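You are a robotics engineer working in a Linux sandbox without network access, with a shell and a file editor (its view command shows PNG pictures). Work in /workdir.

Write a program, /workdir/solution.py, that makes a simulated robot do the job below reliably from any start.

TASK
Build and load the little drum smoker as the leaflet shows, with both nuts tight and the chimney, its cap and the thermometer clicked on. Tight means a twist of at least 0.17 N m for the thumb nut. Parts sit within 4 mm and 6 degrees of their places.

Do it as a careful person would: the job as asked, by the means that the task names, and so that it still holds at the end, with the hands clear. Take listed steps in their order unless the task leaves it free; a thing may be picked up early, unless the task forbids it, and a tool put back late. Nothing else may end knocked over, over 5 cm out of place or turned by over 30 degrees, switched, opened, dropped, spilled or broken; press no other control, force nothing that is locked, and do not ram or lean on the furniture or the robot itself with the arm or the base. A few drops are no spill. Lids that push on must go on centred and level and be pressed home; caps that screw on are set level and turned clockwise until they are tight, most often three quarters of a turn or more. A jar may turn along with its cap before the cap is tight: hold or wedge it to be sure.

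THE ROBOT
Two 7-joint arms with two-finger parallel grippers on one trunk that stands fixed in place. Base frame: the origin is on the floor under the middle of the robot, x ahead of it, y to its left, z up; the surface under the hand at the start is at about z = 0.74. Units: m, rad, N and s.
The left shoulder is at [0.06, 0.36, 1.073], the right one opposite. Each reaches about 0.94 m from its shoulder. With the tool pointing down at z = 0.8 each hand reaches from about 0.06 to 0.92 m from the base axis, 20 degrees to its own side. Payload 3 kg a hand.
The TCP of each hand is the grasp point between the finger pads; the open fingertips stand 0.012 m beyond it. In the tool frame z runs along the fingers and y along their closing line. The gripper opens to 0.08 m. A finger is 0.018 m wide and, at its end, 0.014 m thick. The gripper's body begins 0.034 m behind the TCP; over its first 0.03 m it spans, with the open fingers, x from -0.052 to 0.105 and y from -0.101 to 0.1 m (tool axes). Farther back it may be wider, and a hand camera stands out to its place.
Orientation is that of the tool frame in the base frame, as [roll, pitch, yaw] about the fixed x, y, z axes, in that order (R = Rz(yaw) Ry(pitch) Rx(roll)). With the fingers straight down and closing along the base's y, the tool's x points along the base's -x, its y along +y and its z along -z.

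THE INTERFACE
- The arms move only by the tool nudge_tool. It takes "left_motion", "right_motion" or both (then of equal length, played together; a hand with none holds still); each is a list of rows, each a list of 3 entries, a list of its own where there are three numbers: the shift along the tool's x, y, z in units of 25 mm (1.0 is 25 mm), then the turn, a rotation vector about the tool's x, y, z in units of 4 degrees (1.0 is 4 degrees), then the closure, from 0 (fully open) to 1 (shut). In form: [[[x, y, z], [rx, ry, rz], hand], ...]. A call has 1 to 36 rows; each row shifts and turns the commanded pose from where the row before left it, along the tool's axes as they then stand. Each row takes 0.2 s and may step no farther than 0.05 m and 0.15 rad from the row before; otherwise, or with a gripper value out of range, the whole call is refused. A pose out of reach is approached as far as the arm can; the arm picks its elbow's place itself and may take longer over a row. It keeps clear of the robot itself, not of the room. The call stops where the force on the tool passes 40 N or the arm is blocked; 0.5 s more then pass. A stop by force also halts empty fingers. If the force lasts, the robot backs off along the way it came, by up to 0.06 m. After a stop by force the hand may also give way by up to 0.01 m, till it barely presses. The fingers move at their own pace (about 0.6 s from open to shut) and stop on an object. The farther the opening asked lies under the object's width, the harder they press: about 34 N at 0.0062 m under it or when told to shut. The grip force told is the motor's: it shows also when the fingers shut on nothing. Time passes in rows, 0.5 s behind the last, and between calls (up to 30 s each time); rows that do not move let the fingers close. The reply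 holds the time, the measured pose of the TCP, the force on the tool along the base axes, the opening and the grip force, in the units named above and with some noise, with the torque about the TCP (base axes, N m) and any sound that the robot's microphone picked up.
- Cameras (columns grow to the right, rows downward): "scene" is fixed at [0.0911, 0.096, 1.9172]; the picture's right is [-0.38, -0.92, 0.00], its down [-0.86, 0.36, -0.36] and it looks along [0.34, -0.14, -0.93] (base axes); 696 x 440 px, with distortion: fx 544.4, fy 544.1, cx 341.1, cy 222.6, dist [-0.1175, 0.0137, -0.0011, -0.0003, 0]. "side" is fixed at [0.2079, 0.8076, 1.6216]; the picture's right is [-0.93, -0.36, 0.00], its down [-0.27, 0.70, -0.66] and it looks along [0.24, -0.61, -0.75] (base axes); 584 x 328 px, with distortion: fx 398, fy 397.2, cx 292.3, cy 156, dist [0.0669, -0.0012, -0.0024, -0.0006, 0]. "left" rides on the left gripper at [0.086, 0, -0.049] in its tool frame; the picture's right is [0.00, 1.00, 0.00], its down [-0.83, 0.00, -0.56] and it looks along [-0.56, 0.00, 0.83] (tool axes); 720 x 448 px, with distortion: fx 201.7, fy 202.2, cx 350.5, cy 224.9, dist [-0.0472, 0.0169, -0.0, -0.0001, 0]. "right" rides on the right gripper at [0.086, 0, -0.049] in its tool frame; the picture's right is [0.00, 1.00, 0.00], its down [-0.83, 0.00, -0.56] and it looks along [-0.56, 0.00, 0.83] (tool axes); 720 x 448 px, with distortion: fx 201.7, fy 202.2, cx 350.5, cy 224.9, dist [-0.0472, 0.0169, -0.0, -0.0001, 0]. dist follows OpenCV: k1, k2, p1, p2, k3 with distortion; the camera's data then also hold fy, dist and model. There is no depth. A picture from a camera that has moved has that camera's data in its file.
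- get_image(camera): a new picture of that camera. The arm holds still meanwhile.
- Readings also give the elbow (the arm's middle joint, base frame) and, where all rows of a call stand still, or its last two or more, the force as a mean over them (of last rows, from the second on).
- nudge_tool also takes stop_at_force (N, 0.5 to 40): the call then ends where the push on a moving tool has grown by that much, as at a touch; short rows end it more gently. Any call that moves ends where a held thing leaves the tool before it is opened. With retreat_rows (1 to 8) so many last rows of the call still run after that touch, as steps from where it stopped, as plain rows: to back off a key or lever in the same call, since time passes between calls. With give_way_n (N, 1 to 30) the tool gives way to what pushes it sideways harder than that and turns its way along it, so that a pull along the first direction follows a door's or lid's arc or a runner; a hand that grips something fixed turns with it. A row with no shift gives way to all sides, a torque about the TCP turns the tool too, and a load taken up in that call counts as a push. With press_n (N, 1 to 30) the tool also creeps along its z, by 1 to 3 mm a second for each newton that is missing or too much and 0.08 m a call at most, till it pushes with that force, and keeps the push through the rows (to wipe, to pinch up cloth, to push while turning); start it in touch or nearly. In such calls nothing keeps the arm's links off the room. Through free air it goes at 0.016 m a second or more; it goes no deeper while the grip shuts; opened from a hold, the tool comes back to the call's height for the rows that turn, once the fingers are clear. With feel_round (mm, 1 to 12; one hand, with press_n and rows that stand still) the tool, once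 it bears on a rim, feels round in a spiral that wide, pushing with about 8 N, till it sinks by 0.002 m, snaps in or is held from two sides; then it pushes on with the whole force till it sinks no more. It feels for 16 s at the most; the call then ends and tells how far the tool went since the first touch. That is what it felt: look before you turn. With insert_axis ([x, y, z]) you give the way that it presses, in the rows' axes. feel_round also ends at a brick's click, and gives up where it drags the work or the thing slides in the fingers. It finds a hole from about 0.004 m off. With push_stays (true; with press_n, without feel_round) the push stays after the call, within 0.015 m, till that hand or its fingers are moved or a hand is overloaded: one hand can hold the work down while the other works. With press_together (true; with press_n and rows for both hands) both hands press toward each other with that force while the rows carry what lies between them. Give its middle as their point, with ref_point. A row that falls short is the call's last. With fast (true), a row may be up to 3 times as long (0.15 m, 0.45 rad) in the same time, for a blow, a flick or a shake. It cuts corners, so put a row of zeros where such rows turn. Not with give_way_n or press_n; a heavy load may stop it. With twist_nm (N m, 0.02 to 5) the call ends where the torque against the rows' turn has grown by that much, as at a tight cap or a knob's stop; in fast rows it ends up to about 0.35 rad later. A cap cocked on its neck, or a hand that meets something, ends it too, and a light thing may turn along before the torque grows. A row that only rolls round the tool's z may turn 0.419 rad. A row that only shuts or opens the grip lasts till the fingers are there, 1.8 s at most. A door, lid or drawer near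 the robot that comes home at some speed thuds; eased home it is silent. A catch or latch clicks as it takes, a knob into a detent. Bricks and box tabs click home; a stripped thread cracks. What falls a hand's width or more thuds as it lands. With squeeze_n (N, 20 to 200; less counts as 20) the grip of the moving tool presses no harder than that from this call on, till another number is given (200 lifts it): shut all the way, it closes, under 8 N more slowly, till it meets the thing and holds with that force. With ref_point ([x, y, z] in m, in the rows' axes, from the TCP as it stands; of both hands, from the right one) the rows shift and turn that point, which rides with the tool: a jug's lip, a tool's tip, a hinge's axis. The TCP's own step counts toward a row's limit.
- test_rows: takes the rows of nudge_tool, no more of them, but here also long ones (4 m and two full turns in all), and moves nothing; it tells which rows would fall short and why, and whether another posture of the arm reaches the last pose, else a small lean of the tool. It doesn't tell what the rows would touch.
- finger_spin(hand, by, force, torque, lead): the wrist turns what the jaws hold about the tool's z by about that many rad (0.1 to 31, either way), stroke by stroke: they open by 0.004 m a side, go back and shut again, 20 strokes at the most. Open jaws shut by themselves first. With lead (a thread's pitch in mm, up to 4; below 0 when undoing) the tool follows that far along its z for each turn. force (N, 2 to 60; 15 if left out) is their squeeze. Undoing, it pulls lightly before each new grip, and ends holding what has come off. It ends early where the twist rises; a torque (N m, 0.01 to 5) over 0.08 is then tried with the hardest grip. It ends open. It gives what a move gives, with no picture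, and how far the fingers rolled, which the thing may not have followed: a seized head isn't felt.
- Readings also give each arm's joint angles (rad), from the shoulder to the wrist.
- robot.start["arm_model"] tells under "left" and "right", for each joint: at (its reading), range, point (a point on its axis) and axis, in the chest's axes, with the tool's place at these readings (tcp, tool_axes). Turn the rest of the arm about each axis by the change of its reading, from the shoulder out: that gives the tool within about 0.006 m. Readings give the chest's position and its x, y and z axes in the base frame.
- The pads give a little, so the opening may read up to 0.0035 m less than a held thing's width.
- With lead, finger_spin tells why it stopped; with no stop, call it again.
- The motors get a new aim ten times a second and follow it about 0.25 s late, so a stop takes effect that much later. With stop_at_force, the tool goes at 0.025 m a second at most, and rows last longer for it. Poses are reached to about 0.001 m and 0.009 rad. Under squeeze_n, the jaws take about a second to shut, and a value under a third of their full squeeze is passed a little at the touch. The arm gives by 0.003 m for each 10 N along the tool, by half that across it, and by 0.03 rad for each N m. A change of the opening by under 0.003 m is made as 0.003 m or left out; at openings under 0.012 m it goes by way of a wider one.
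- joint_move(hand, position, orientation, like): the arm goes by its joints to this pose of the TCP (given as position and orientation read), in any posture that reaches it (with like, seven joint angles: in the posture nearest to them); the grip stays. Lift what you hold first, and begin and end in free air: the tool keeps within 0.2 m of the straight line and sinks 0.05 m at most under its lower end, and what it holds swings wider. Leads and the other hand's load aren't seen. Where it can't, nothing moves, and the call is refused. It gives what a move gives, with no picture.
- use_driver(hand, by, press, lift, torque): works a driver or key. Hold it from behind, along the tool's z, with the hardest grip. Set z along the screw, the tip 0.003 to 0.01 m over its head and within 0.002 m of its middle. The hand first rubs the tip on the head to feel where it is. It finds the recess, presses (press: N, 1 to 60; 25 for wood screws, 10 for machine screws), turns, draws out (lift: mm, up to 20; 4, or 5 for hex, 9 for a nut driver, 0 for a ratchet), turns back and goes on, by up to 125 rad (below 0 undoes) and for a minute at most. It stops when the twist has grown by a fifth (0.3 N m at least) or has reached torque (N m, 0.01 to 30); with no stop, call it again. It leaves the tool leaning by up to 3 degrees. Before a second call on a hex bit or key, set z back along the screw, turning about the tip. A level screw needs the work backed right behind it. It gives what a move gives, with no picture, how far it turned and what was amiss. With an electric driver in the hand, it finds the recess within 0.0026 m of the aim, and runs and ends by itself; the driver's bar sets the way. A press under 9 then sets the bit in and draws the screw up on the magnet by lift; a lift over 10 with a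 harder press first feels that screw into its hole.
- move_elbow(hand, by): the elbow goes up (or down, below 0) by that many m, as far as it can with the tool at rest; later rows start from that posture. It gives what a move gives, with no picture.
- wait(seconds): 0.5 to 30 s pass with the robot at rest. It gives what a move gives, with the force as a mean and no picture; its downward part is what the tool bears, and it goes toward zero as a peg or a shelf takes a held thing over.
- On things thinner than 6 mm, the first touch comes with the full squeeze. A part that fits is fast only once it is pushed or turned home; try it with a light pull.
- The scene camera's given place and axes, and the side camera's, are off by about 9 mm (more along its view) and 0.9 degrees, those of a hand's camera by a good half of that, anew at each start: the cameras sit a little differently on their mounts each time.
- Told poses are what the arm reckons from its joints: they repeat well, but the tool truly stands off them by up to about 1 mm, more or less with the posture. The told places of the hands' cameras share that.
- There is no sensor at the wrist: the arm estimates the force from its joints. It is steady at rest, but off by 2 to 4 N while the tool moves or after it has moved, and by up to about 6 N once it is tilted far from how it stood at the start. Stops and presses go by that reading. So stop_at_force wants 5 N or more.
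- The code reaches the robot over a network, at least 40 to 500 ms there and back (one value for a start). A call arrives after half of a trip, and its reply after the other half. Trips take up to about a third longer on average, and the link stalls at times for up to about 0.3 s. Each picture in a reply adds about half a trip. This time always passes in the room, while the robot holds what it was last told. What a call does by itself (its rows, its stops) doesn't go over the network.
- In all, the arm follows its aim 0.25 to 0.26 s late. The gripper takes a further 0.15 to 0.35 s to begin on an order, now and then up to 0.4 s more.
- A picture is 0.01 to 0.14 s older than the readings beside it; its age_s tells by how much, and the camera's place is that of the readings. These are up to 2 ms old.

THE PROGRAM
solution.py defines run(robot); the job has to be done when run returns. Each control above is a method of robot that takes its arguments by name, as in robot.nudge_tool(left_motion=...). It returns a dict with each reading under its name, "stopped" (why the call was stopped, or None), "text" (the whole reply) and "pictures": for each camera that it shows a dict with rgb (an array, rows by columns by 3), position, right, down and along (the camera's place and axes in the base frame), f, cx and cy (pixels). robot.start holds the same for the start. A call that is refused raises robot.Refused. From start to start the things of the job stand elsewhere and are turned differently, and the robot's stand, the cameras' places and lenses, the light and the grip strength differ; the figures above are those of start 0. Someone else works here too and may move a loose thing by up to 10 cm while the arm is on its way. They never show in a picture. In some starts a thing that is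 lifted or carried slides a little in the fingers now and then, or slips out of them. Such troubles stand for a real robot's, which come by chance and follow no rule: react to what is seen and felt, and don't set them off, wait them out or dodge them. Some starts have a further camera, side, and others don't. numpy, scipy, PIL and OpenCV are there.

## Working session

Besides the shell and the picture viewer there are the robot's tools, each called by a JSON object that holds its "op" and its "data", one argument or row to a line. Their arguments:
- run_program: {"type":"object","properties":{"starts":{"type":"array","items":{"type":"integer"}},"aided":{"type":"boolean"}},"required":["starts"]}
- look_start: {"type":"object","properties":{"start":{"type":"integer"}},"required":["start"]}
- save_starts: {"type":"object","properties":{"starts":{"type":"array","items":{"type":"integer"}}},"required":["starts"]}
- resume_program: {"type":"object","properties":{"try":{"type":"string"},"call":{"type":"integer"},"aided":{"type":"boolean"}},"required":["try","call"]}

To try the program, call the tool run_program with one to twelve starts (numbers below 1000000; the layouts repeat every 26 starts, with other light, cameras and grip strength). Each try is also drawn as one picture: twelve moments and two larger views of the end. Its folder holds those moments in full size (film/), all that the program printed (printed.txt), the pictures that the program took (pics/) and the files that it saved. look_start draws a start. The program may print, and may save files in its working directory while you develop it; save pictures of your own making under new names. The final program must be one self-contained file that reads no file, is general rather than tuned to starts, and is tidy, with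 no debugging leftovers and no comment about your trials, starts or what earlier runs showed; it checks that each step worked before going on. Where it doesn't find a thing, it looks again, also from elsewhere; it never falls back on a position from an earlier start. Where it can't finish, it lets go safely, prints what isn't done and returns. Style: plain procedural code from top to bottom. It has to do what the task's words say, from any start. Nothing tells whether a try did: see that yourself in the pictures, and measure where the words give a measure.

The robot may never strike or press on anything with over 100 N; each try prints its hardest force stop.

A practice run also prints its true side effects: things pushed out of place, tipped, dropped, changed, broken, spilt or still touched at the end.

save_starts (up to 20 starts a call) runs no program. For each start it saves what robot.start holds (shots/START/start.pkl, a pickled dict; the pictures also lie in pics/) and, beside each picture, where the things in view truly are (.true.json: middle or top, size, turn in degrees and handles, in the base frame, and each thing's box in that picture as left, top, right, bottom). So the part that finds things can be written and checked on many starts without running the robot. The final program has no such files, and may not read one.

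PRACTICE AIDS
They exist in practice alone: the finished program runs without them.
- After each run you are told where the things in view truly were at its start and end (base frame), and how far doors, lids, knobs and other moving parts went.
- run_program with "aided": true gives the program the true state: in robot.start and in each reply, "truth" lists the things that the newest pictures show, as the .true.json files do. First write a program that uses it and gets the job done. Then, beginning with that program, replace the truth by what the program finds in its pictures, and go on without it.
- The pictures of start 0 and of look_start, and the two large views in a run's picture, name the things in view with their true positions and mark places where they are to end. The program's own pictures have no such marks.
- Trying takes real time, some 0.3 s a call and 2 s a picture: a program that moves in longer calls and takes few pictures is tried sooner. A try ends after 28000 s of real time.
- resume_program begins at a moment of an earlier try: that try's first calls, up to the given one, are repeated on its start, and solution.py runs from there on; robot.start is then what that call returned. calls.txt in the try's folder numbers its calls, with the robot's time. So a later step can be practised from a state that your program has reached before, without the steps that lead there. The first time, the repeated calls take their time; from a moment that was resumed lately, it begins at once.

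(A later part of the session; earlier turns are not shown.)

```bash
cd /workdir; cat src/g_plan.py src/h_handle.py
```

```text
# ---------------------------------------------------------------- planning grips and ways

def round_grips(height, pitches=(0, 12, -12)):
    return [pointing((0, 0, height + abs(pitch) / 8), 0, pitch) for pitch in pitches]


def slanted_grips(height, pitches=(40, 45), aside=4.5):
    """Grips that can take a lying part and set it upright."""
    return [pointing((-aside * np.sign(pitch), 0, height), 0, pitch) for pitch in pitches]


def side_grips(height, aside=4.5):
    """Grips that can move a lying part."""
    return slanted_grips(height, (65, 90, 115, -65, -90, -115), aside)


def from_below(grips, length):
    """The same grips from the part's other end."""
    return [shift(z=length) @ OVER @ grip for grip in grips]


def turns(period):
    return [spin(yaw) for yaw in range(0, 360, period)]


def wide(width, *lists, cost=0, fits=True):
    return [dict(width=width, tool=T, cost=cost, fits=fits) for T in itertools.chain(*lists)]


LYING, OVER = spin(90, Y), spin(180, X)
END_OVER_END = shift(z=48) @ OVER
# Per kind: the grips, each with the width between the jaws, the tool's pose on the part, a cost if it is shallow, and
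# whether it serves to fit the part or only to move it on the mat.
GRIPS = dict(
    basket=wide(36, [spin(45) @ T for T in round_grips(17, (0, 8, -8))]),
    briquette=wide(32, round_grips(27)) + wide(32, round_grips(33, (0, 8, -8)), cost=4)
    + wide(32, slanted_grips(30), side_grips(17), fits=False),
    chunk=wide(28, round_grips(29)) + wide(28, round_grips(36, (0, 8, -8)), cost=4)
    + wide(28, slanted_grips(32), side_grips(19), fits=False),
    drum=wide(2.5, [spin(at) @ pointing((0, 73.75, 106), yaw, pitch)
                    for at in (0, -25, 25) for yaw in (0, 180) for pitch in (0, 8, -8)]),
    nut=wide(24.5, slanted_grips(21.5, (15, 20), 4), round_grips(21, (0,)))
    + wide(24.5, slanted_grips(18, (40,)), side_grips(15), from_below(slanted_grips(14, (30,), 3), 22.7), fits=False),
    rod=wide(10, [shift(z=along) @ inv(LYING) @ T for along in (0, -20, 20, -30, 30)
                  for T in round_grips(5) + round_grips(9, (0,))]),
    hanger=wide(14, round_grips(15), slanted_grips(17, (43,), 9)),
    lid=wide(26, [turn @ T for turn in turns(30) for T in round_grips(57)]),
    thermometer=wide(35, round_grips(33, (0, 12, -12, 25)), slanted_grips(33, (35, 45), 2), side_grips(32, 0),
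                     from_below(slanted_grips(33, (30,), 3), 41))
    + wide(12.4, [shift(-21, 0, 32.2) @ spin(100, Y) @ spin(roll) for roll in (90, -90)], cost=4),
    chimney=wide(29, round_grips(37), slanted_grips(36), side_grips(24), from_below(slanted_grips(36), 48)),
    cap=wide(36.4, round_grips(14), round_grips(15.5, (0,)), slanted_grips(11, (40,)),
             from_below(slanted_grips(8, (30,), 2), 12)))
# Per kind: the turns that leave the part as it is.
ALIKE = dict(dict.fromkeys(GRIPS, turns(15)), basket=turns(90), drum=turns(180), hanger=turns(180), lid=turns(360),
             briquette=turns(15) + from_below(turns(15), 34.6), chunk=turns(15) + from_below(turns(15), 38.4),
             rod=[flip @ spin(roll) for flip in (np.eye(4), OVER) for roll in (0, -8, 8, -15, 15)])
MARGIN = 6
PARK = {hand: pointing((400, 1.45 * SHOULDER[hand][1], 1100)) for hand in HANDS}
loads = {}


@lru_cache(None)
def outline_box(kind):
    cloud = MODELS[kind]['cloud']
    return model([box(*zip(cloud.min(0), cloud.max(0)))], 30)


def clearance(T, width, others, load=None):
    """How near the hand at T, with its load, comes to the ground and to the others; 25 stands for far."""
    least = 25
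    bodies = [(jaws(round(width)), T), (WRIST, T)] + ([(outline_box(load['kind']), T @ load['pose'])] if load else [])
    for body, at in bodies:
        points = apply(at, body['cloud'])
        least = min(least, (points[:, 2] - ground(points, 8)).min())
        low, high, back = body['cloud'].min(0) - 25, body['cloud'].max(0) + 25, inv(at)
        for other in others:
            middle = apply(back, centre(other))
            if np.linalg.norm(middle - np.clip(middle, low, high)) < other['radius']:
                points = apply(back @ other['pose'], other['cloud'])
                least = min(least, distance(body['solids'], points[((points > low) & (points < high)).all(1)]))
    return least


def stretch(hand, T):
    """How far the upper arm and the forearm together have to span; they can span 720."""
    x, y, z = apply(inv(T), SHOULDER[hand])
    return np.hypot(z + 207, np.hypot(x, y) - 88)


def strain(hand, T):
    """How awkward a pose is for the arm: stretched, twisted, slanted or far over on the other arm's side."""
    slant, wrist = 180 - lean(T), T[:3, 3] - 207 * T[:3, 2]
    if slant > 56 or abs(wrist[1]) > 680:
        return np.inf
    span = stretch(hand, T)
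    twist = abs(wrist_yaw(hand, T) - heading(T[:3, 3] - SHOULDER[hand]) - MID_YAW[hand])
    across = max(-np.sign(SHOULDER[hand][1]) * wrist[1], 0)
    if span > 706 or twist > 140 or across > 205:
        return np.inf
    return (max(span - 620, 300 - span, 0) / 50) ** 2 + (twist / 110) ** 2 + slant / 12 + (across / 150) ** 2


def ranked(hand, poses, width, others):
    """The hand's two best among these tool poses, with their costs."""
    strains = [max(strain(hand, T), strain(hand, raised(T, 60))) for T in poses]
    found = []
    for k in np.argsort(strains):
        if strains[k] == np.inf or len(found) == 2 and strains[k] + 12 / 25 > found[1][0]:
            break
        room = min(clearance(raised(poses[k], height), width, others) for height in (0, 25))
        if room > 0.5:
            found = sorted(found + [(strains[k] + 12 / room, poses[k])], key=lambda item: item[0])[:2]
    return found


def stances(kind, T, margin, others, among=None):
    """For each hand and grip that can hold a part at the pose T, the best tool poses with their costs."""
    found = {}
    for hand, k in itertools.product(HANDS, range(len(GRIPS[kind]))) if among is None else among:
        grip = GRIPS[kind][k]
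        found[hand, k] = ranked(hand, [T @ turn @ grip['tool'] for turn in ALIKE[kind]], grip['width'] + margin, others)
    return {key: poses for key, poses in found.items() if poses}


def plans(kind, takes, leaves, shunned=()):
    """Ways to carry a part in one grip, the cheapest first: cost, hand, grip, tool poses to take and to leave it."""
    found = []
    for hand, k in [key for key in takes if key in leaves]:
        grip = GRIPS[kind][k]
        lever = np.linalg.norm(grip['tool'][:3, 3] - MODELS[kind]['middle']) / 20 + grip['cost']
        for (a, take), (b, leave) in itertools.product(takes[hand, k], leaves[hand, k]):
            again = sum(hand == same and np.linalg.norm(apart(take, T)) < 35 for same, T in shunned)
            swing = abs(wrist_yaw(hand, take) - wrist_yaw(hand, leave)) / 200
            if again < 3:
                found.append((a + b + lever + swing + 4 * again + 0.5 * parked(hand), hand, grip, take, leave))
    return sorted(found, key=lambda plan: plan[0])


def lifted(hand, T, height):
    """T raised to this height, or as near it as the arm reaches."""
    rises = np.arange(height - T[2, 3], 0, -5)
    return raised(T, next((rise for rise in rises if stretch(hand, raised(T, rise)) < 713), 0))


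def route(hand, start, goal, width, others, load=None):
    """The poses over start and over goal between which the hand passes just clear of everything, if there are any."""
    for room, extra in itertools.product((18, 8), range(0, 330, 15)):
        up, over = (lifted(hand, T, max(start[2, 3], goal[2, 3]) + extra) for T in (start, goal))
        if all(clearance(T, width, others, load) > room for T in way(hand, up, [over], 25, 10)[::-1]):
            return up, over
    return None


def workable(part, candidates):
    """The first plan that the arm can follow, without its cost."""
    for _, hand, grip, take, leave in candidates[:12]:
        park(other_hand(hand))
        load, width = dict(part, pose=inv(grip['tool'])), grip['width'] + 2 * MARGIN
        there = route(hand, tool(hand), raised(take, 60), width, world)
        onward = route(hand, take, raised(leave, 60), width, obstacles(part), load)
        if there and onward and reaches(hand, *there, take, *onward, leave):
            return hand, grip, take, leave
    return None


def free_spots(part, others):
    """Places on the mat with room for the part; roomy ones in easy reach of both hands come first."""
    places = apply(fixed['mat']['pose'], grid(1, 0.0625) * (400, 150, 0))
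    taken = KDTree(np.vstack([apply(other['pose'], other['cloud'])[:, :2] for other in others]))
    size = np.linalg.norm(part['cloud'][:, :2], axis=1).max()
    room = np.minimum(taken.query(places[:, :2])[0] - size, 70)
    far = np.max([np.linalg.norm(places - SHOULDER[hand], axis=1) for hand in HANDS], 0)
    usable = (room > 6) & (ground(places, -0.7 * size - 10) == mat_level())
    spots = []
    for k in np.argsort(np.maximum(far, 720) - 3 * room):
        if usable[k] and all(np.linalg.norm(places[k] - spot) > 45 for spot in spots):
            spots.append(places[k])
    return spots


def stopover(part, goal, leaves, shunned):
    """A plan that moves the part to a place and a pose on the mat from which it is easier to bring to the goal."""
    kind, others = part['kind'], obstacles(part)
    takes = stances(kind, part['pose'], 2 * MARGIN, others)
    stands = kind not in ('rod', 'hanger')
    attitudes = [(0, heading(goal[:3, 0]))] * stands
    if LOOKS[kind][-1]:
        attitudes += [(0, heading(part['pose'][:3, 0]) + yaw) for yaw in (0, -60, 60)]
    elif lean(part['pose']) > 20 or not stands:
        attitudes += [(57 if kind == 'thermometer' else 90, yaw) for yaw in (180, 135, 225, 90, 270, 45, 315)]
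    for spot in free_spots(part, others)[:8] if takes else ():
        found, upright = [], stances(kind, resting(kind, spot, 0, 0)['pose'], MARGIN, others) if stands else {}
        for tilt, yaw in attitudes:
            rest, onward = resting(kind, spot, tilt, yaw)['pose'], {**upright, **leaves} if tilt else leaves
            first = plans(kind, takes, stances(kind, rest, MARGIN, others, takes), shunned)
            second = first and plans(kind, stances(kind, rest, 2 * MARGIN, others, onward), onward)
            if second:
                found += [(plan[0] + second[0][0] + tilt / 10, *plan[1:]) for plan in first[:3]]
        plan = workable(part, sorted(found, key=lambda plan: plan[0]))
        if plan:
            return plan
    return None


def choose(parts, goal, shunned):
    """One of the parts, the plan that carries it, and whether that leads right to the goal."""
    parts = sorted(parts, key=lambda part: np.linalg.norm(centre(part) - goal[:3, 3]))
    kind = parts[0]['kind']
    fitting = [(hand, k) for hand in HANDS for k, grip in enumerate(GRIPS[kind]) if grip['fits']]
    leaves = stances(kind, goal, MARGIN, obstacles(*parts), fitting)
    for part in parts:
        takes = stances(kind, part['pose'], 2 * MARGIN, obstacles(part), leaves)
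        plan = workable(part, plans(kind, takes, leaves, shunned))
        if plan:
            return part, plan, True
    for part in parts:
        plan = stopover(part, goal, leaves, shunned)
        if plan:
            return part, plan, False
        part['doubtful'] = True
    raise Trouble(f'there is no way to take the {kind}')


def travel(hand, goal, within=6.0):
    """Goes up, across and down to the goal; quickly if the hand is empty."""
    start, load = tool(hand), loads.get(hand)
    ends = route(hand, start, goal, max(opening[hand], gap(hand)), world, load)
    if not ends:
        raise Trouble(f'the {hand} hand has no clear way')
    up, over = ends
    if load:
        move(hand, raised(start, min(8, (up - start)[2, 3])), up, over, goal, within=within)
    else:
        move(hand, up, up, over, over, goal, goal, step=70, turn=16, within=within, fast=True)


def other_hand(hand):
    return HANDS[hand == 'left']


def parked(hand):
    return miss(hand, PARK[hand]) < 20


def park(hand):
    """Takes the hand out of the other's way, and untwists its arm if need be."""
    if parked(hand):
        return
    try:
        travel(hand, PARK[hand], 20)
    except Trouble:
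        if clearance(raised(tool(hand), -50), 80, world) < 20:
            raise
    if not parked(hand) or abs(now['reading'][hand + '_joint angles'][2]) > 1.2:
        call('joint_move', hand=hand, position=(PARK[hand][:3, 3] / 1000).tolist(), orientation=[np.pi, 0, np.pi],
             like=now['robot'].start[hand + '_joint angles'])


def views_of(place, height=130, pitch=-12, yaws=None):
    """Pictures of a place from several sides, taken by the nearer hand."""
    hand = min(HANDS, key=lambda hand: np.linalg.norm(place - SHOULDER[hand]))
    park(other_hand(hand))
    opening[hand] = 80
    away, views = (place - SHOULDER[hand]) * (1, 1, 0), []
    over = place + height * Z + unit(away) * (np.clip(np.linalg.norm(away), 300, 700) - np.linalg.norm(away))
    middle = heading(away) + MID_YAW[hand]
    for yaw in yaws or heading(away) + np.array([-60, 0, 60]):
        T = pointing(over, middle + np.clip(wrap(yaw - middle), -150, 150), pitch)
        while clearance(T, 80, world) < 20:
            T = raised(T, 10)
        travel(hand, T, np.inf)
        views.append(look(hand))
    return views


# ---------------------------------------------------------------- taking and setting down

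def forget(part):
    world[:] = obstacles(part)


def carried(hand):
    return dict(loads[hand], pose=tool(hand) @ loads[hand]['pose'])


def holds(hand):
    width = loads[hand]['width']
    return max(width - 4.5, 0.8) < gap(hand) < width + 3


def take(hand, part, grip, T):
    """Grips the part with the tool at about T."""
    kind, expected = part['kind'], dict(part, pose=T @ inv(grip['tool']))
    opening[hand] = grip['width'] + 2 * MARGIN
    travel(hand, raised(T, 60))
    seen = track(expected, [look(hand)], obstacles(part), grid(6, 1.5), play_at_rest(expected, 0.4))
    part['doubtful'] = True
    if seen['support'] < (0.28 if part.get('looked at') else 0.4):
        raise Trouble(f'the {kind} is not where it was')
    T = seen['pose'] @ grip['tool']
    if feel(hand, raised(T, 45), T, step=5, force=9) and feel(hand, T, force=8):
        raise Trouble(f'the fingers met something beside the {kind}')
    opening[hand] = 0
    play(hand, [tool(hand)])
    held = inv(tool(hand)) @ seen['pose']
    loads[hand] = dict(seen, pose=shift(y=-(held @ grip['tool'])[1, 3]) @ held, taken=T, width=grip['width'])
    forget(part)
    if not holds(hand):
        raise Trouble(f'the jaws missed the {kind}')


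def measure_load(hand, gripped, view, margin, aside):
    """Sees whether the load still sits in the fingers as it was gripped, or has swung, slid down or slid aside."""
    plumb = spin(heading(-tool(hand)[2, [2, 0]]), -Y)
    shifts = np.array([(x, 0, z) for x in np.arange(-aside, aside + 1, 1.5) for z in np.arange(-5, 16)])
    swing = 4 if gripped['radius'] > 25 or aside else 0.5
    kept, *swung = (dict(gripped, pose=plumb @ spin(k * swing, Y) @ gripped['pose']) for k in (0, -4, -2, 2, 4))
    seen = track(kept, [dict(view, tool=plumb)], [], shifts, (0.2 + aside / 5, 0.4, 2, 1.5, swing, 1.5), swung, margin)
    loads[hand] = dict(seen, pose=inv(plumb) @ seen['pose'])
    if not holds(hand):
        raise Trouble(f'the {gripped["kind"]} has slipped')


def follow(host, views, hiding=()):
    """Measures the host anew, and moves all that is built along with it."""
    others = obstacles(host) + list(hiding)
    if sum(len(seen_edges(host, view, others)[0]) for view in views) < 30:
        return
    seen = track(host, views, others, grid(8, 2), (2, 2, 0.4, 0.1, 0.1, 1), margin=0)
    if seen['support'] < 0.52:
        others, leeway = [other for other in others if not other.get('home')], (5, 5, 0.5, 0.1, 0.1, 2)
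        far = fit(slide(host, views, others, grid(110, 3)), views, others, leeway)
        turned = [slide(dict(far, pose=far['pose'] @ spin(yaw)), views, others, grid(3, 1.5)) for yaw in range(-24, 25, 2)]
        far = fit(best(turned), views, others, leeway, (3, 2, 1.5))
        seen = far if far['support'] > seen['support'] + 0.03 else seen
    if seen['support'] < 0.3:
        raise Trouble(f'the {host["kind"]} does not show where it should')
    step = seen['pose'] @ inv(host['pose'])
    for part in world:
        if part.get('home'):
            part['pose'] = step @ part['pose']


def lower(hand, host, offset, way_in, within):
    """Brings the load down to within so far of its place on the host; returns the height that is left."""
    def over(step):
        return host['pose'] @ shift(*step) @ offset @ inv(loads[hand]['pose'])

    def height():
        return tool(hand)[2, 3] - over((0, 0, 0))[2, 3]

    gripped, step = loads[hand], 5 if way_in[0][2] > 40 else 3
    for attempt, (margin, aside) in enumerate(((0.1, 0), (0.04, 9), (0.3, 0))):
        if attempt:
            move(hand, raised(over(way_in[0]), 12), step=10)
        else:
            travel(hand, raised(over(way_in[0]), 12))
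        view = look(hand)
        measure_load(hand, gripped, view, margin, aside)
        follow(host, [view], [carried(hand)])
        if clearance(over((0, 0, 0)), gap(hand), world) < -1.5:
            continue
        move(hand, raised(over(way_in[0]), 4), step=6, within=2.5)
        feel(hand, *map(over, way_in), over((0, 0, -2.5)), step=step)
        for search in {}, dict(feel_round=4):
            if height() > within and len(way_in) == 1:
                press(hand, 8, **search)
        if not holds(hand):
            raise Trouble(f'the {gripped["kind"]} has slipped')
        if height() < within:
            return height()
    raise Trouble(f'the {gripped["kind"]} does not go in')


def clicked():
    return any('snap' in sound or 'click' in sound for sound in sounds)


def press_home(hand):
    for force in 15, 22, 30:
        if not clicked():
            press(hand, force)


def release(hand):
    """Opens the jaws and lifts the hand clear; returns the part that it held."""
    part, T = carried(hand), tool(hand)
    del loads[hand]
    world.append(part)
    opening[hand] = min(max(gap(hand), part['width']) + MARGIN + 2, 80)
    play(hand, [raised(T, height) for height in (0, 8, 18, 30, 48, 65)])
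    return part


def set_down(hand, T):
    """Carries the load to the tool pose T and leaves it there, on whatever bears it."""
    travel(hand, raised(T, 20))
    feel(hand, raised(T, -1.5), step=4)
    return release(hand)


def let_go():
    """Puts what a hand holds back where it came from or, failing that, straight down."""
    for hand in list(loads):
        if holds(hand):
            try:
                set_down(hand, loads[hand]['taken'])['doubtful'] = True
            except Trouble:
                if holds(hand):
                    feel(hand, raised(tool(hand), mat_level() - tool(hand)[2, 3]), step=4)
        if hand in loads:
            release(hand)['doubtful'] = True


def confirm(hand, part):
    """Checks in new pictures that the part sits at its pose."""
    for attempt in range(2):
        views = views_of(centre(part), 90) if attempt else [look(hand)]
        seen = track(part, views, obstacles(part), grid(6, 2, (0, 3, 6)), (2, 2, 2, 3, 3, 3))
        off = apart(part['pose'], seen['pose'])
        limit = 2.8 if part['kind'] == 'hanger' else 4
        if seen['support'] > 0.3 and np.hypot(*off[:2]) < limit and abs(off[2]) < 4 and np.hypot(*off[3:5]) < 6:
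            part['pose'] = nudged(part['pose'], off * (1, 1, 0, 0, 0, 1))
            return
    part.update(pose=seen['pose'], doubtful=True)
    raise Trouble(f'the {part["kind"]} does not sit at its place')
```

```bash
cd /workdir; cat src/i_survey.py src/j_steps.py
```

```text
# ---------------------------------------------------------------- the survey, and looking again

LOOSE = dict(drum=1, lid=1, basket=1, rod=2, briquette=4, nut=2, cap=1, chunk=1, chimney=1, thermometer=1)
# Tool poses from the base: ahead, outward, up, yaw toward the outside, pitch.
TOUR = [(-70, 0, 190, 0, 0), (-50, 0, 210, 60, 0), (0, 80, 190, -80, 0), (20, 110, 230, 0, -20), (20, 270, 230, 0, -20),
        (0, 420, 230, -30, -20), (-190, 420, 230, 0, -20), (-190, 260, 230, 0, -20), (-190, 100, 230, 0, -20)]
TABLE_HEIGHT = 740


def tour(hand, place):
    """Pictures of the hand's half of the bench."""
    side, views = np.sign(SHOULDER[hand][1]), []
    for ahead, out, up, yaw, pitch in TOUR:
        move(hand, pointing(place + (ahead, side * out, up), side * yaw, pitch), within=np.inf)
        views.append(look(hand))
    move(hand, PARK[hand], within=20)
    return views


def find_base():
    """Finds the base, calibrates both hand cameras on it, and returns it with pictures of the whole bench."""
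    views = [make_view(hand, now['reading']['pictures'][hand]) for hand in HANDS]
    move('left', PARK['left'], within=20)
    for _ in range(3):
        base = best([slide(thing('base', pose(at, -90 * Z)), [view], [], grid(50, 4))
                     for view in views for at in grid(200, 100) + (600, 50, TABLE_HEIGHT + MAT_THICKNESS)])
        tours = {hand: tour(hand, base['pose'][:3, 3]) for hand in HANDS[::-1]}
        left, right = (calibrate(hand, tours[hand], [base])[0]['pose'] for hand in HANDS)
        base, views = thing('base', nudged(left, apart(left, right) / 2)), tours['left'][:2]
        if np.linalg.norm(apart(left, right)) < 4 and scan(base, views, [], np.zeros((1, 3)))[0] > 0.3:
            return base, tours['left'] + tours['right']
        mount.update(left=np.eye(4), right=np.eye(4))
    raise Trouble('the base was not found')


def survey():
    """Fills the world with what stands on the bench, and returns the base."""
    base, views = find_base()
    world.append(base)
    base['home'], fixed['level'] = True, base['pose'][2, 3]
    fixed['mat'] = hunt('mat', base['pose'] @ shift(0, -73), views, 40)
    fixed['mat tint'] = np.median(looks_at(views, apply(fixed['mat']['pose'], grid(1, 0.1) * (350, 150, 0)))[0], 0)
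    for kind, guess, half, yaws in (('rack', shift(-205, -20), 40, [0]), ('block', shift(-205, -190), 6, [0]),
                                    ('leaflet', shift(30, 155, -7) @ spin(-30, X), 80, range(-18, 19, 3))):
        fixed[kind] = hunt(kind, base['pose'] @ guess, views, half, yaws)
        world.append(fixed[kind])
    for along in -60, -20, 20, 60:
        world.append(hunt('hanger', fixed['rack']['pose'] @ shift(0, along, 98) @ spin(90), views, 6))
    for kind, count in LOOSE.items():
        world.extend(part for part in find(kind, views, world, count)[:count] if part['support'] > 0.4)
    for rod in loose_parts('rod'):
        x, y, z = centre(rod)
        if z > mat_level() + 10:
            world.append(thing('rests', shift(x, y, mat_level()) @ spin(heading(rod['pose'][:3, 2]))))
    return base


def loose_parts(kind):
    return [part for part in world if part['kind'] == kind and not part.get('home')]


def look_for(kind, place, guess=None, half=200):
    """Takes new pictures around the place, and adds the part of this kind that they show to the world."""
    views, found = views_of(np.r_[place[:2], mat_level() + 20]), []
    if guess:
        guess = slide(guess, views, world, grid(9, 3, range(-60, 7, 3)))
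        found.append(discounted(fit(guess, views, world, (5, 5, 5, 8, 8, 8))))
    if not found or found[0]['support'] < SURE:
        found += find(kind, views, world, 1, place, half)
    if found and best(found)['support'] > 0.4:
        part = best(found)
        if part['support'] < SURE and np.linalg.norm((centre(part) - place)[:2]) > 40 and half > 20:
            look_for(kind, centre(part), part, 20)
        else:
            world.append({**part, 'doubtful': False, 'looked at': True})


def orient_chimney(part):
    """Sees which end of the chimney is its top: that one is bevelled outside, the foot inside."""
    axis = heading(part['pose'][:3, 2]) if 45 < lean(part['pose']) < 135 else 90
    views = views_of(centre(part), 48, 12, (axis, axis + 180))
    ends = [dict(part, pose=part['pose'] @ turn) for turn in (np.eye(4), END_OVER_END)]
    seen = best([settle(slide(end, views, obstacles(part), grid(3, 1)), views, obstacles(part)) for end in ends])
    part.update(seen if seen['support'] > 0.35 else {'doubtful': True}, oriented=seen['support'] > 0.35)


def at_hand(kind):
    """The loose parts of this kind, after another look at all that is in doubt or missing."""
    for part in [part for part in world if part.get('doubtful')]:
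        forget(part)
        look_for(part['kind'], centre(part), part)
    for x, y in (0, -120), (250, 0), (-280, -40), (330, -150), (480, 80), (-480, 0), (100, 170):
        if not loose_parts(kind):
            look_for(kind, apply(fixed['mat']['pose'], (x, y, 0)))
    if not loose_parts(kind):
        raise Trouble(f'no {kind} was found')
    for part in loose_parts(kind):
        if kind == 'chimney' and not part.get('oriented'):
            orient_chimney(part)
            if not part['oriented']:
                raise Trouble('the chimney is not where it was')
    return loose_parts(kind)


# ---------------------------------------------------------------- the steps

CLICKING = 'thermometer', 'chimney', 'cap'
# The tool's poses on a nut, from the foot of its stud with x pointing inward; the best centred come first.
NUT_HOLDS = [pointing((x, 0, z), 0, pitch) for x, z, pitch in (
    (-2, 20.5, 19), (-3, 21.5, 16.5), (-3, 25.5, 19), (-4, 25.5, 16), (-5, 22, 14), (-5, 25.5, 15), (-6, 25.5, 14.5))]
NUT_OPENING = 33
FREE_THREAD = 2020
TIGHT = 0.17
LID_HEIGHT = 111.2


def push_on_top(hand, part):
    """Presses a part home with the fingertips."""
    top = apply(part['pose'], Z * part['cloud'][:, 2].max())
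    T = pointing(top + 12 * Z, wrist_yaw(hand, tool(hand)))
    opening[hand] = 10 if part['kind'] == 'chimney' else 0
    travel(hand, raised(T, 20))
    feel(hand, T)
    press_home(hand)
    move(hand, raised(T, 50), within=20)


def install(kind, host, offset, *way_in):
    """Fits a loose part of this kind at the offset on the host, coming by the steps of way_in; returns it."""
    shunned = []
    for _ in range(10):
        try:
            part, (hand, grip, T, leave), direct = choose(at_hand(kind), host['pose'] @ offset, shunned)
            shunned.append((hand, T))
            take(hand, part, grip, T)
            place = leave @ inv(grip['tool'])
            if not direct:
                set_down(hand, place @ inv(loads[hand]['pose']))
                continue
            sounds.clear()
            within = way_in[-1][2] - 4.5 if kind in CLICKING else 3
            height = lower(hand, host, inv(host['pose']) @ place, way_in, within)
            if kind in CLICKING:
                press_home(hand)
            if kind == 'chimney' and not clicked() and height < 2:
                loads[hand]['pose'] = loads[hand]['pose'] @ END_OVER_END
                raise Trouble('the chimney is upside down')
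            part = release(hand)
            part['pose'] = host['pose'] @ offset
            if kind in CLICKING and not clicked():
                push_on_top(hand, part)
                if not clicked():
                    part['doubtful'] = True
                    raise Trouble(f'the {kind} did not click')
            confirm(hand, part)
            part['home'] = True
            return part
        except Trouble as trouble:
            print(f'Trying again: {trouble}.')
            let_go()
    raise Trouble(f'the {kind} could not be fitted')


def stud(hand, drum):
    return drum['pose'] @ spin(180 * (hand == 'right')) @ shift(-116, 0, 3.3)


def nut_hold(foot, swing):
    """The first hold that keeps the hand off the drum and the rack through this swing, and the room it leaves."""
    others = [part for part in world if part['kind'] != 'nut']
    rooms = [min(clearance(foot @ spin(yaw) @ hold, NUT_OPENING, others) for yaw in np.linspace(-swing, swing, 9))
             for hold in NUT_HOLDS]
    k = np.argmax(np.minimum(rooms, 2.2))
    return NUT_HOLDS[k], rooms[k]


def sweeps(feet, swing, length):
    """For each hand the poses of one clockwise stroke of length rows, and its angle: twice the swing, if that fits."""
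    holds = {hand: nut_hold(foot, swing) for hand, foot in feet.items()}
    if swing > 12 and min(room for _, room in holds.values()) < 1.5:
        return sweeps(feet, swing - 6, length)
    yaws = np.linspace(swing, -swing, length + 1)
    return {hand: [feet[hand] @ spin(yaw) @ holds[hand][0] for yaw in yaws] for hand in feet}, 2 * swing


def strokes(sweep, count):
    """The hands turn their nuts together: count times they open, swing back, shut and swing on."""
    motion = {}
    for hand, turning in sweep.items():
        last, motion[hand + '_motion'] = tool(hand), []
        for _ in range(count):
            back = [nudged(last, share * apart(last, turning[0])) for share in (0, 1 / 3, 2 / 3, 1, 1)]
            for opening[hand], poses in (NUT_OPENING, back), (0, turning):
                motion[hand + '_motion'] += rows(hand, poses, poses[0])
            last = turning[-1]
    if call('nudge_tool', fast=True, **motion)['stopped']:
        raise Trouble('a hand was stopped at its nut')
    if any(abs(gap(hand) - GRIPS['nut'][0]['width']) > 2 for hand in sweep):
        raise Trouble('the jaws missed a nut')


def run_down(feet, swing, thread):
    """Turns the nuts by quick strokes for as far as thread['free'] allows, and counts that down."""
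    sweep, stroke = sweeps(feet, swing, 3)
    while thread['free'] >= stroke:
        count = min(4, thread['free'] // stroke)
        thread['free'] -= count * stroke
        strokes(sweep, count)


def twist(hand, foot):
    """The torque in N m about the stud that the arm reckons."""
    lever = (tool(hand) - foot)[:3, 3] / 1000
    return now['reading'][hand + '_torque'][2] + np.cross(lever, now['reading'][hand + '_wrist_force'])[2]


def open_off_nuts(feet):
    """Opens the jaws; returns for each hand the twist that it bore till then."""
    loaded = {hand: twist(hand, foot) for hand, foot in feet.items()}
    opening.update({hand: NUT_OPENING for hand in feet})
    call('nudge_tool', **{hand + '_motion': rows(hand, [tool(hand)]) for hand in feet})
    return {hand: loaded[hand] - twist(hand, foot) for hand, foot in feet.items()}


def reach_nuts(drum):
    """Brings each hand down round the nut on its side; returns the feet of the studs."""
    for hand in HANDS:
        if np.linalg.norm((tool(hand) - stud(hand, drum))[:2, 3]) > 60:
            park(hand)
    hold, feet = NUT_HOLDS[-1], {}
    for hand in HANDS:
        opening[hand] = NUT_OPENING + 4
        travel(hand, raised(stud(hand, drum) @ hold, 45))
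        follow(drum, [look(hand)])
        feet[hand] = stud(hand, drum)
        if feel(hand, raised(feet[hand] @ hold, 30), feet[hand] @ hold, step=4, force=7):
            raise Trouble('the fingers met something beside a nut')
    return feet


def runs_free(twists):
    return not twists or len(twists) >= 3 and np.mean(twists[-3:]) < 0.04


def is_done(twists):
    """Whether the nut has stood against eight long strokes with twist to spare, or else against sixteen."""
    return len(twists) >= (8 if twists and np.mean(twists[-4:]) > TIGHT + 0.02 else 16)


def tighten(drum, nuts):
    """Screws both nuts down, one with each hand, and turns on till the pads slide; returns the twists that they bore."""
    twists, thread = {hand: [] for hand in HANDS}, dict(free=FREE_THREAD)
    for _ in range(4):
        try:
            feet = reach_nuts(drum)
            run_down(feet, 36, thread)
            for _ in range(28):
                free = {hand: feet[hand] for hand in HANDS if runs_free(twists[hand])}
                if free:
                    run_down(free, 16, dict(free=200))
                    twists.update({hand: [] for hand in free})
                loose = {hand: feet[hand] for hand in HANDS if not is_done(twists[hand])}
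                if loose:
                    strokes(sweeps(loose, 8, 20)[0], 1)
                    for hand, torque in open_off_nuts(loose).items():
                        twists[hand].append(torque)
        except Trouble as trouble:
            print(f'Trying again: {trouble}.')
        for hand in HANDS:
            opening[hand] = NUT_OPENING + 4
            play(hand, [raised(tool(hand), height) for height in (0, 10, 25, 45)])
        if all(is_done(twists[hand]) for hand in HANDS):
            for hand, nut in zip(HANDS, nuts):
                nut['pose'] = stud(hand, drum)
            return [np.mean(twists[hand][-4:]) for hand in HANDS]
    raise Trouble('the nuts did not come tight')


def square_lid(drum, lid, left, right):
    """Sees by its left and right fittings whether the lid has turned on the drum, and turns it back by its knob."""
    for _ in range(4):
        views = views_of(centre(lid), 120, yaws=(-75, 75))
        follow(drum, views)
        ends = [centre(track(part, views, obstacles(part), grid(16, 2), (5, 5, 0.4, 0.1, 0.1, 0.01), margin=0))
                for part in (left, right)]
        yaw = heading(ends[1] - ends[0])
        turn = wrap(yaw - heading(drum['pose'][:3, 0]))
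        if abs(turn) < 2.5:
            return
        knob = apply(drum['pose'], (0, 0, LID_HEIGHT + 61))
        hand, T = min(itertools.product(HANDS, (pointing(knob, yaw), pointing(knob, yaw + 180))),
                      key=lambda choice: strain(*choice))
        park(other_hand(hand))
        opening[hand] = 38
        travel(hand, raised(T, 40))
        if not feel(hand, T):
            opening[hand], T = 0, nudged(T, np.r_[0, 0, 0, -turn * Z])
            play(hand, [tool(hand), raised(tool(hand), 1.5), raised(T, 1.5), T])
        opening[hand] = 38
        play(hand, [raised(tool(hand), height) for height in (0, 10, 25, 45)])
    raise Trouble('the lid does not sit square')


def build(to_do):
    """Works through the leaflet, and strikes each step off the list once it is done."""
    base = survey()
    basket = install('basket', base, shift(z=28), (0, 0, 45))
    to_do.remove('basket')
    install('chunk', basket, shift(z=3), (0, 0, 10))
    for x, y in PEGS:
        install('briquette', basket, shift(x, y, 3), (0, 0, 20))
    to_do.remove('fuel')
    drum = install('drum', base, shift(z=70.3), (0, 0, 19))
    to_do.remove('drum')
    twists = tighten(drum, [install('nut', drum, shift(x, 0, 9.5), (0, 0, 9)) for x in (-116, 116)])
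    print('The nuts bear {:.2f} and {:.2f} N m.'.format(*twists))
    if min(twists) >= TIGHT:
        to_do.remove('tight nuts')
    for y in 24, -24:
        install('rod', drum, shift(0, y, 102) @ LYING, (0, -0.4 * y, 25), (0, -0.4 * y, 11), (0, 0, 11))
    to_do.remove('rods')
    for x in 42, 14, -14, -42:
        install('hanger', drum, shift(x, 0, 107.3), (0, 0, 90))
    to_do.remove('sausages')
    lid = install('lid', drum, shift(z=LID_HEIGHT), (0, 0, 12))
    to_do.remove('lid')
    thermometer = install('thermometer', lid, shift(-46, 0, 39), (0, 0, 21))
    to_do.remove('thermometer')
    chimney = install('chimney', lid, shift(45, 0, 38), (0, 0, 12.5))
    to_do.remove('chimney')
    cap = install('cap', chimney, shift(z=38.3), (0, 0, 12.5))
    to_do.remove('cap')
    square_lid(drum, lid, thermometer, cap)
    to_do.remove('last check')


def run(robot):
    now.update(robot=robot, reading=robot.start)
    to_do = ['basket', 'fuel', 'drum', 'tight nuts', 'rods', 'sausages', 'lid', 'thermometer', 'chimney', 'cap',
             'last check']
    try:
        build(to_do)
    except Trouble as trouble:
        print(f'Stopped because {trouble}.')
    print(f'Not done: {", ".join(to_do)}.' if to_do else 'The smoker is built and loaded.')
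    try:
        let_go()
        for hand in HANDS if 'mat' in fixed else ():
            park(hand)
    except Trouble as trouble:
        print(f'The hands are not parked: {trouble}.')
```

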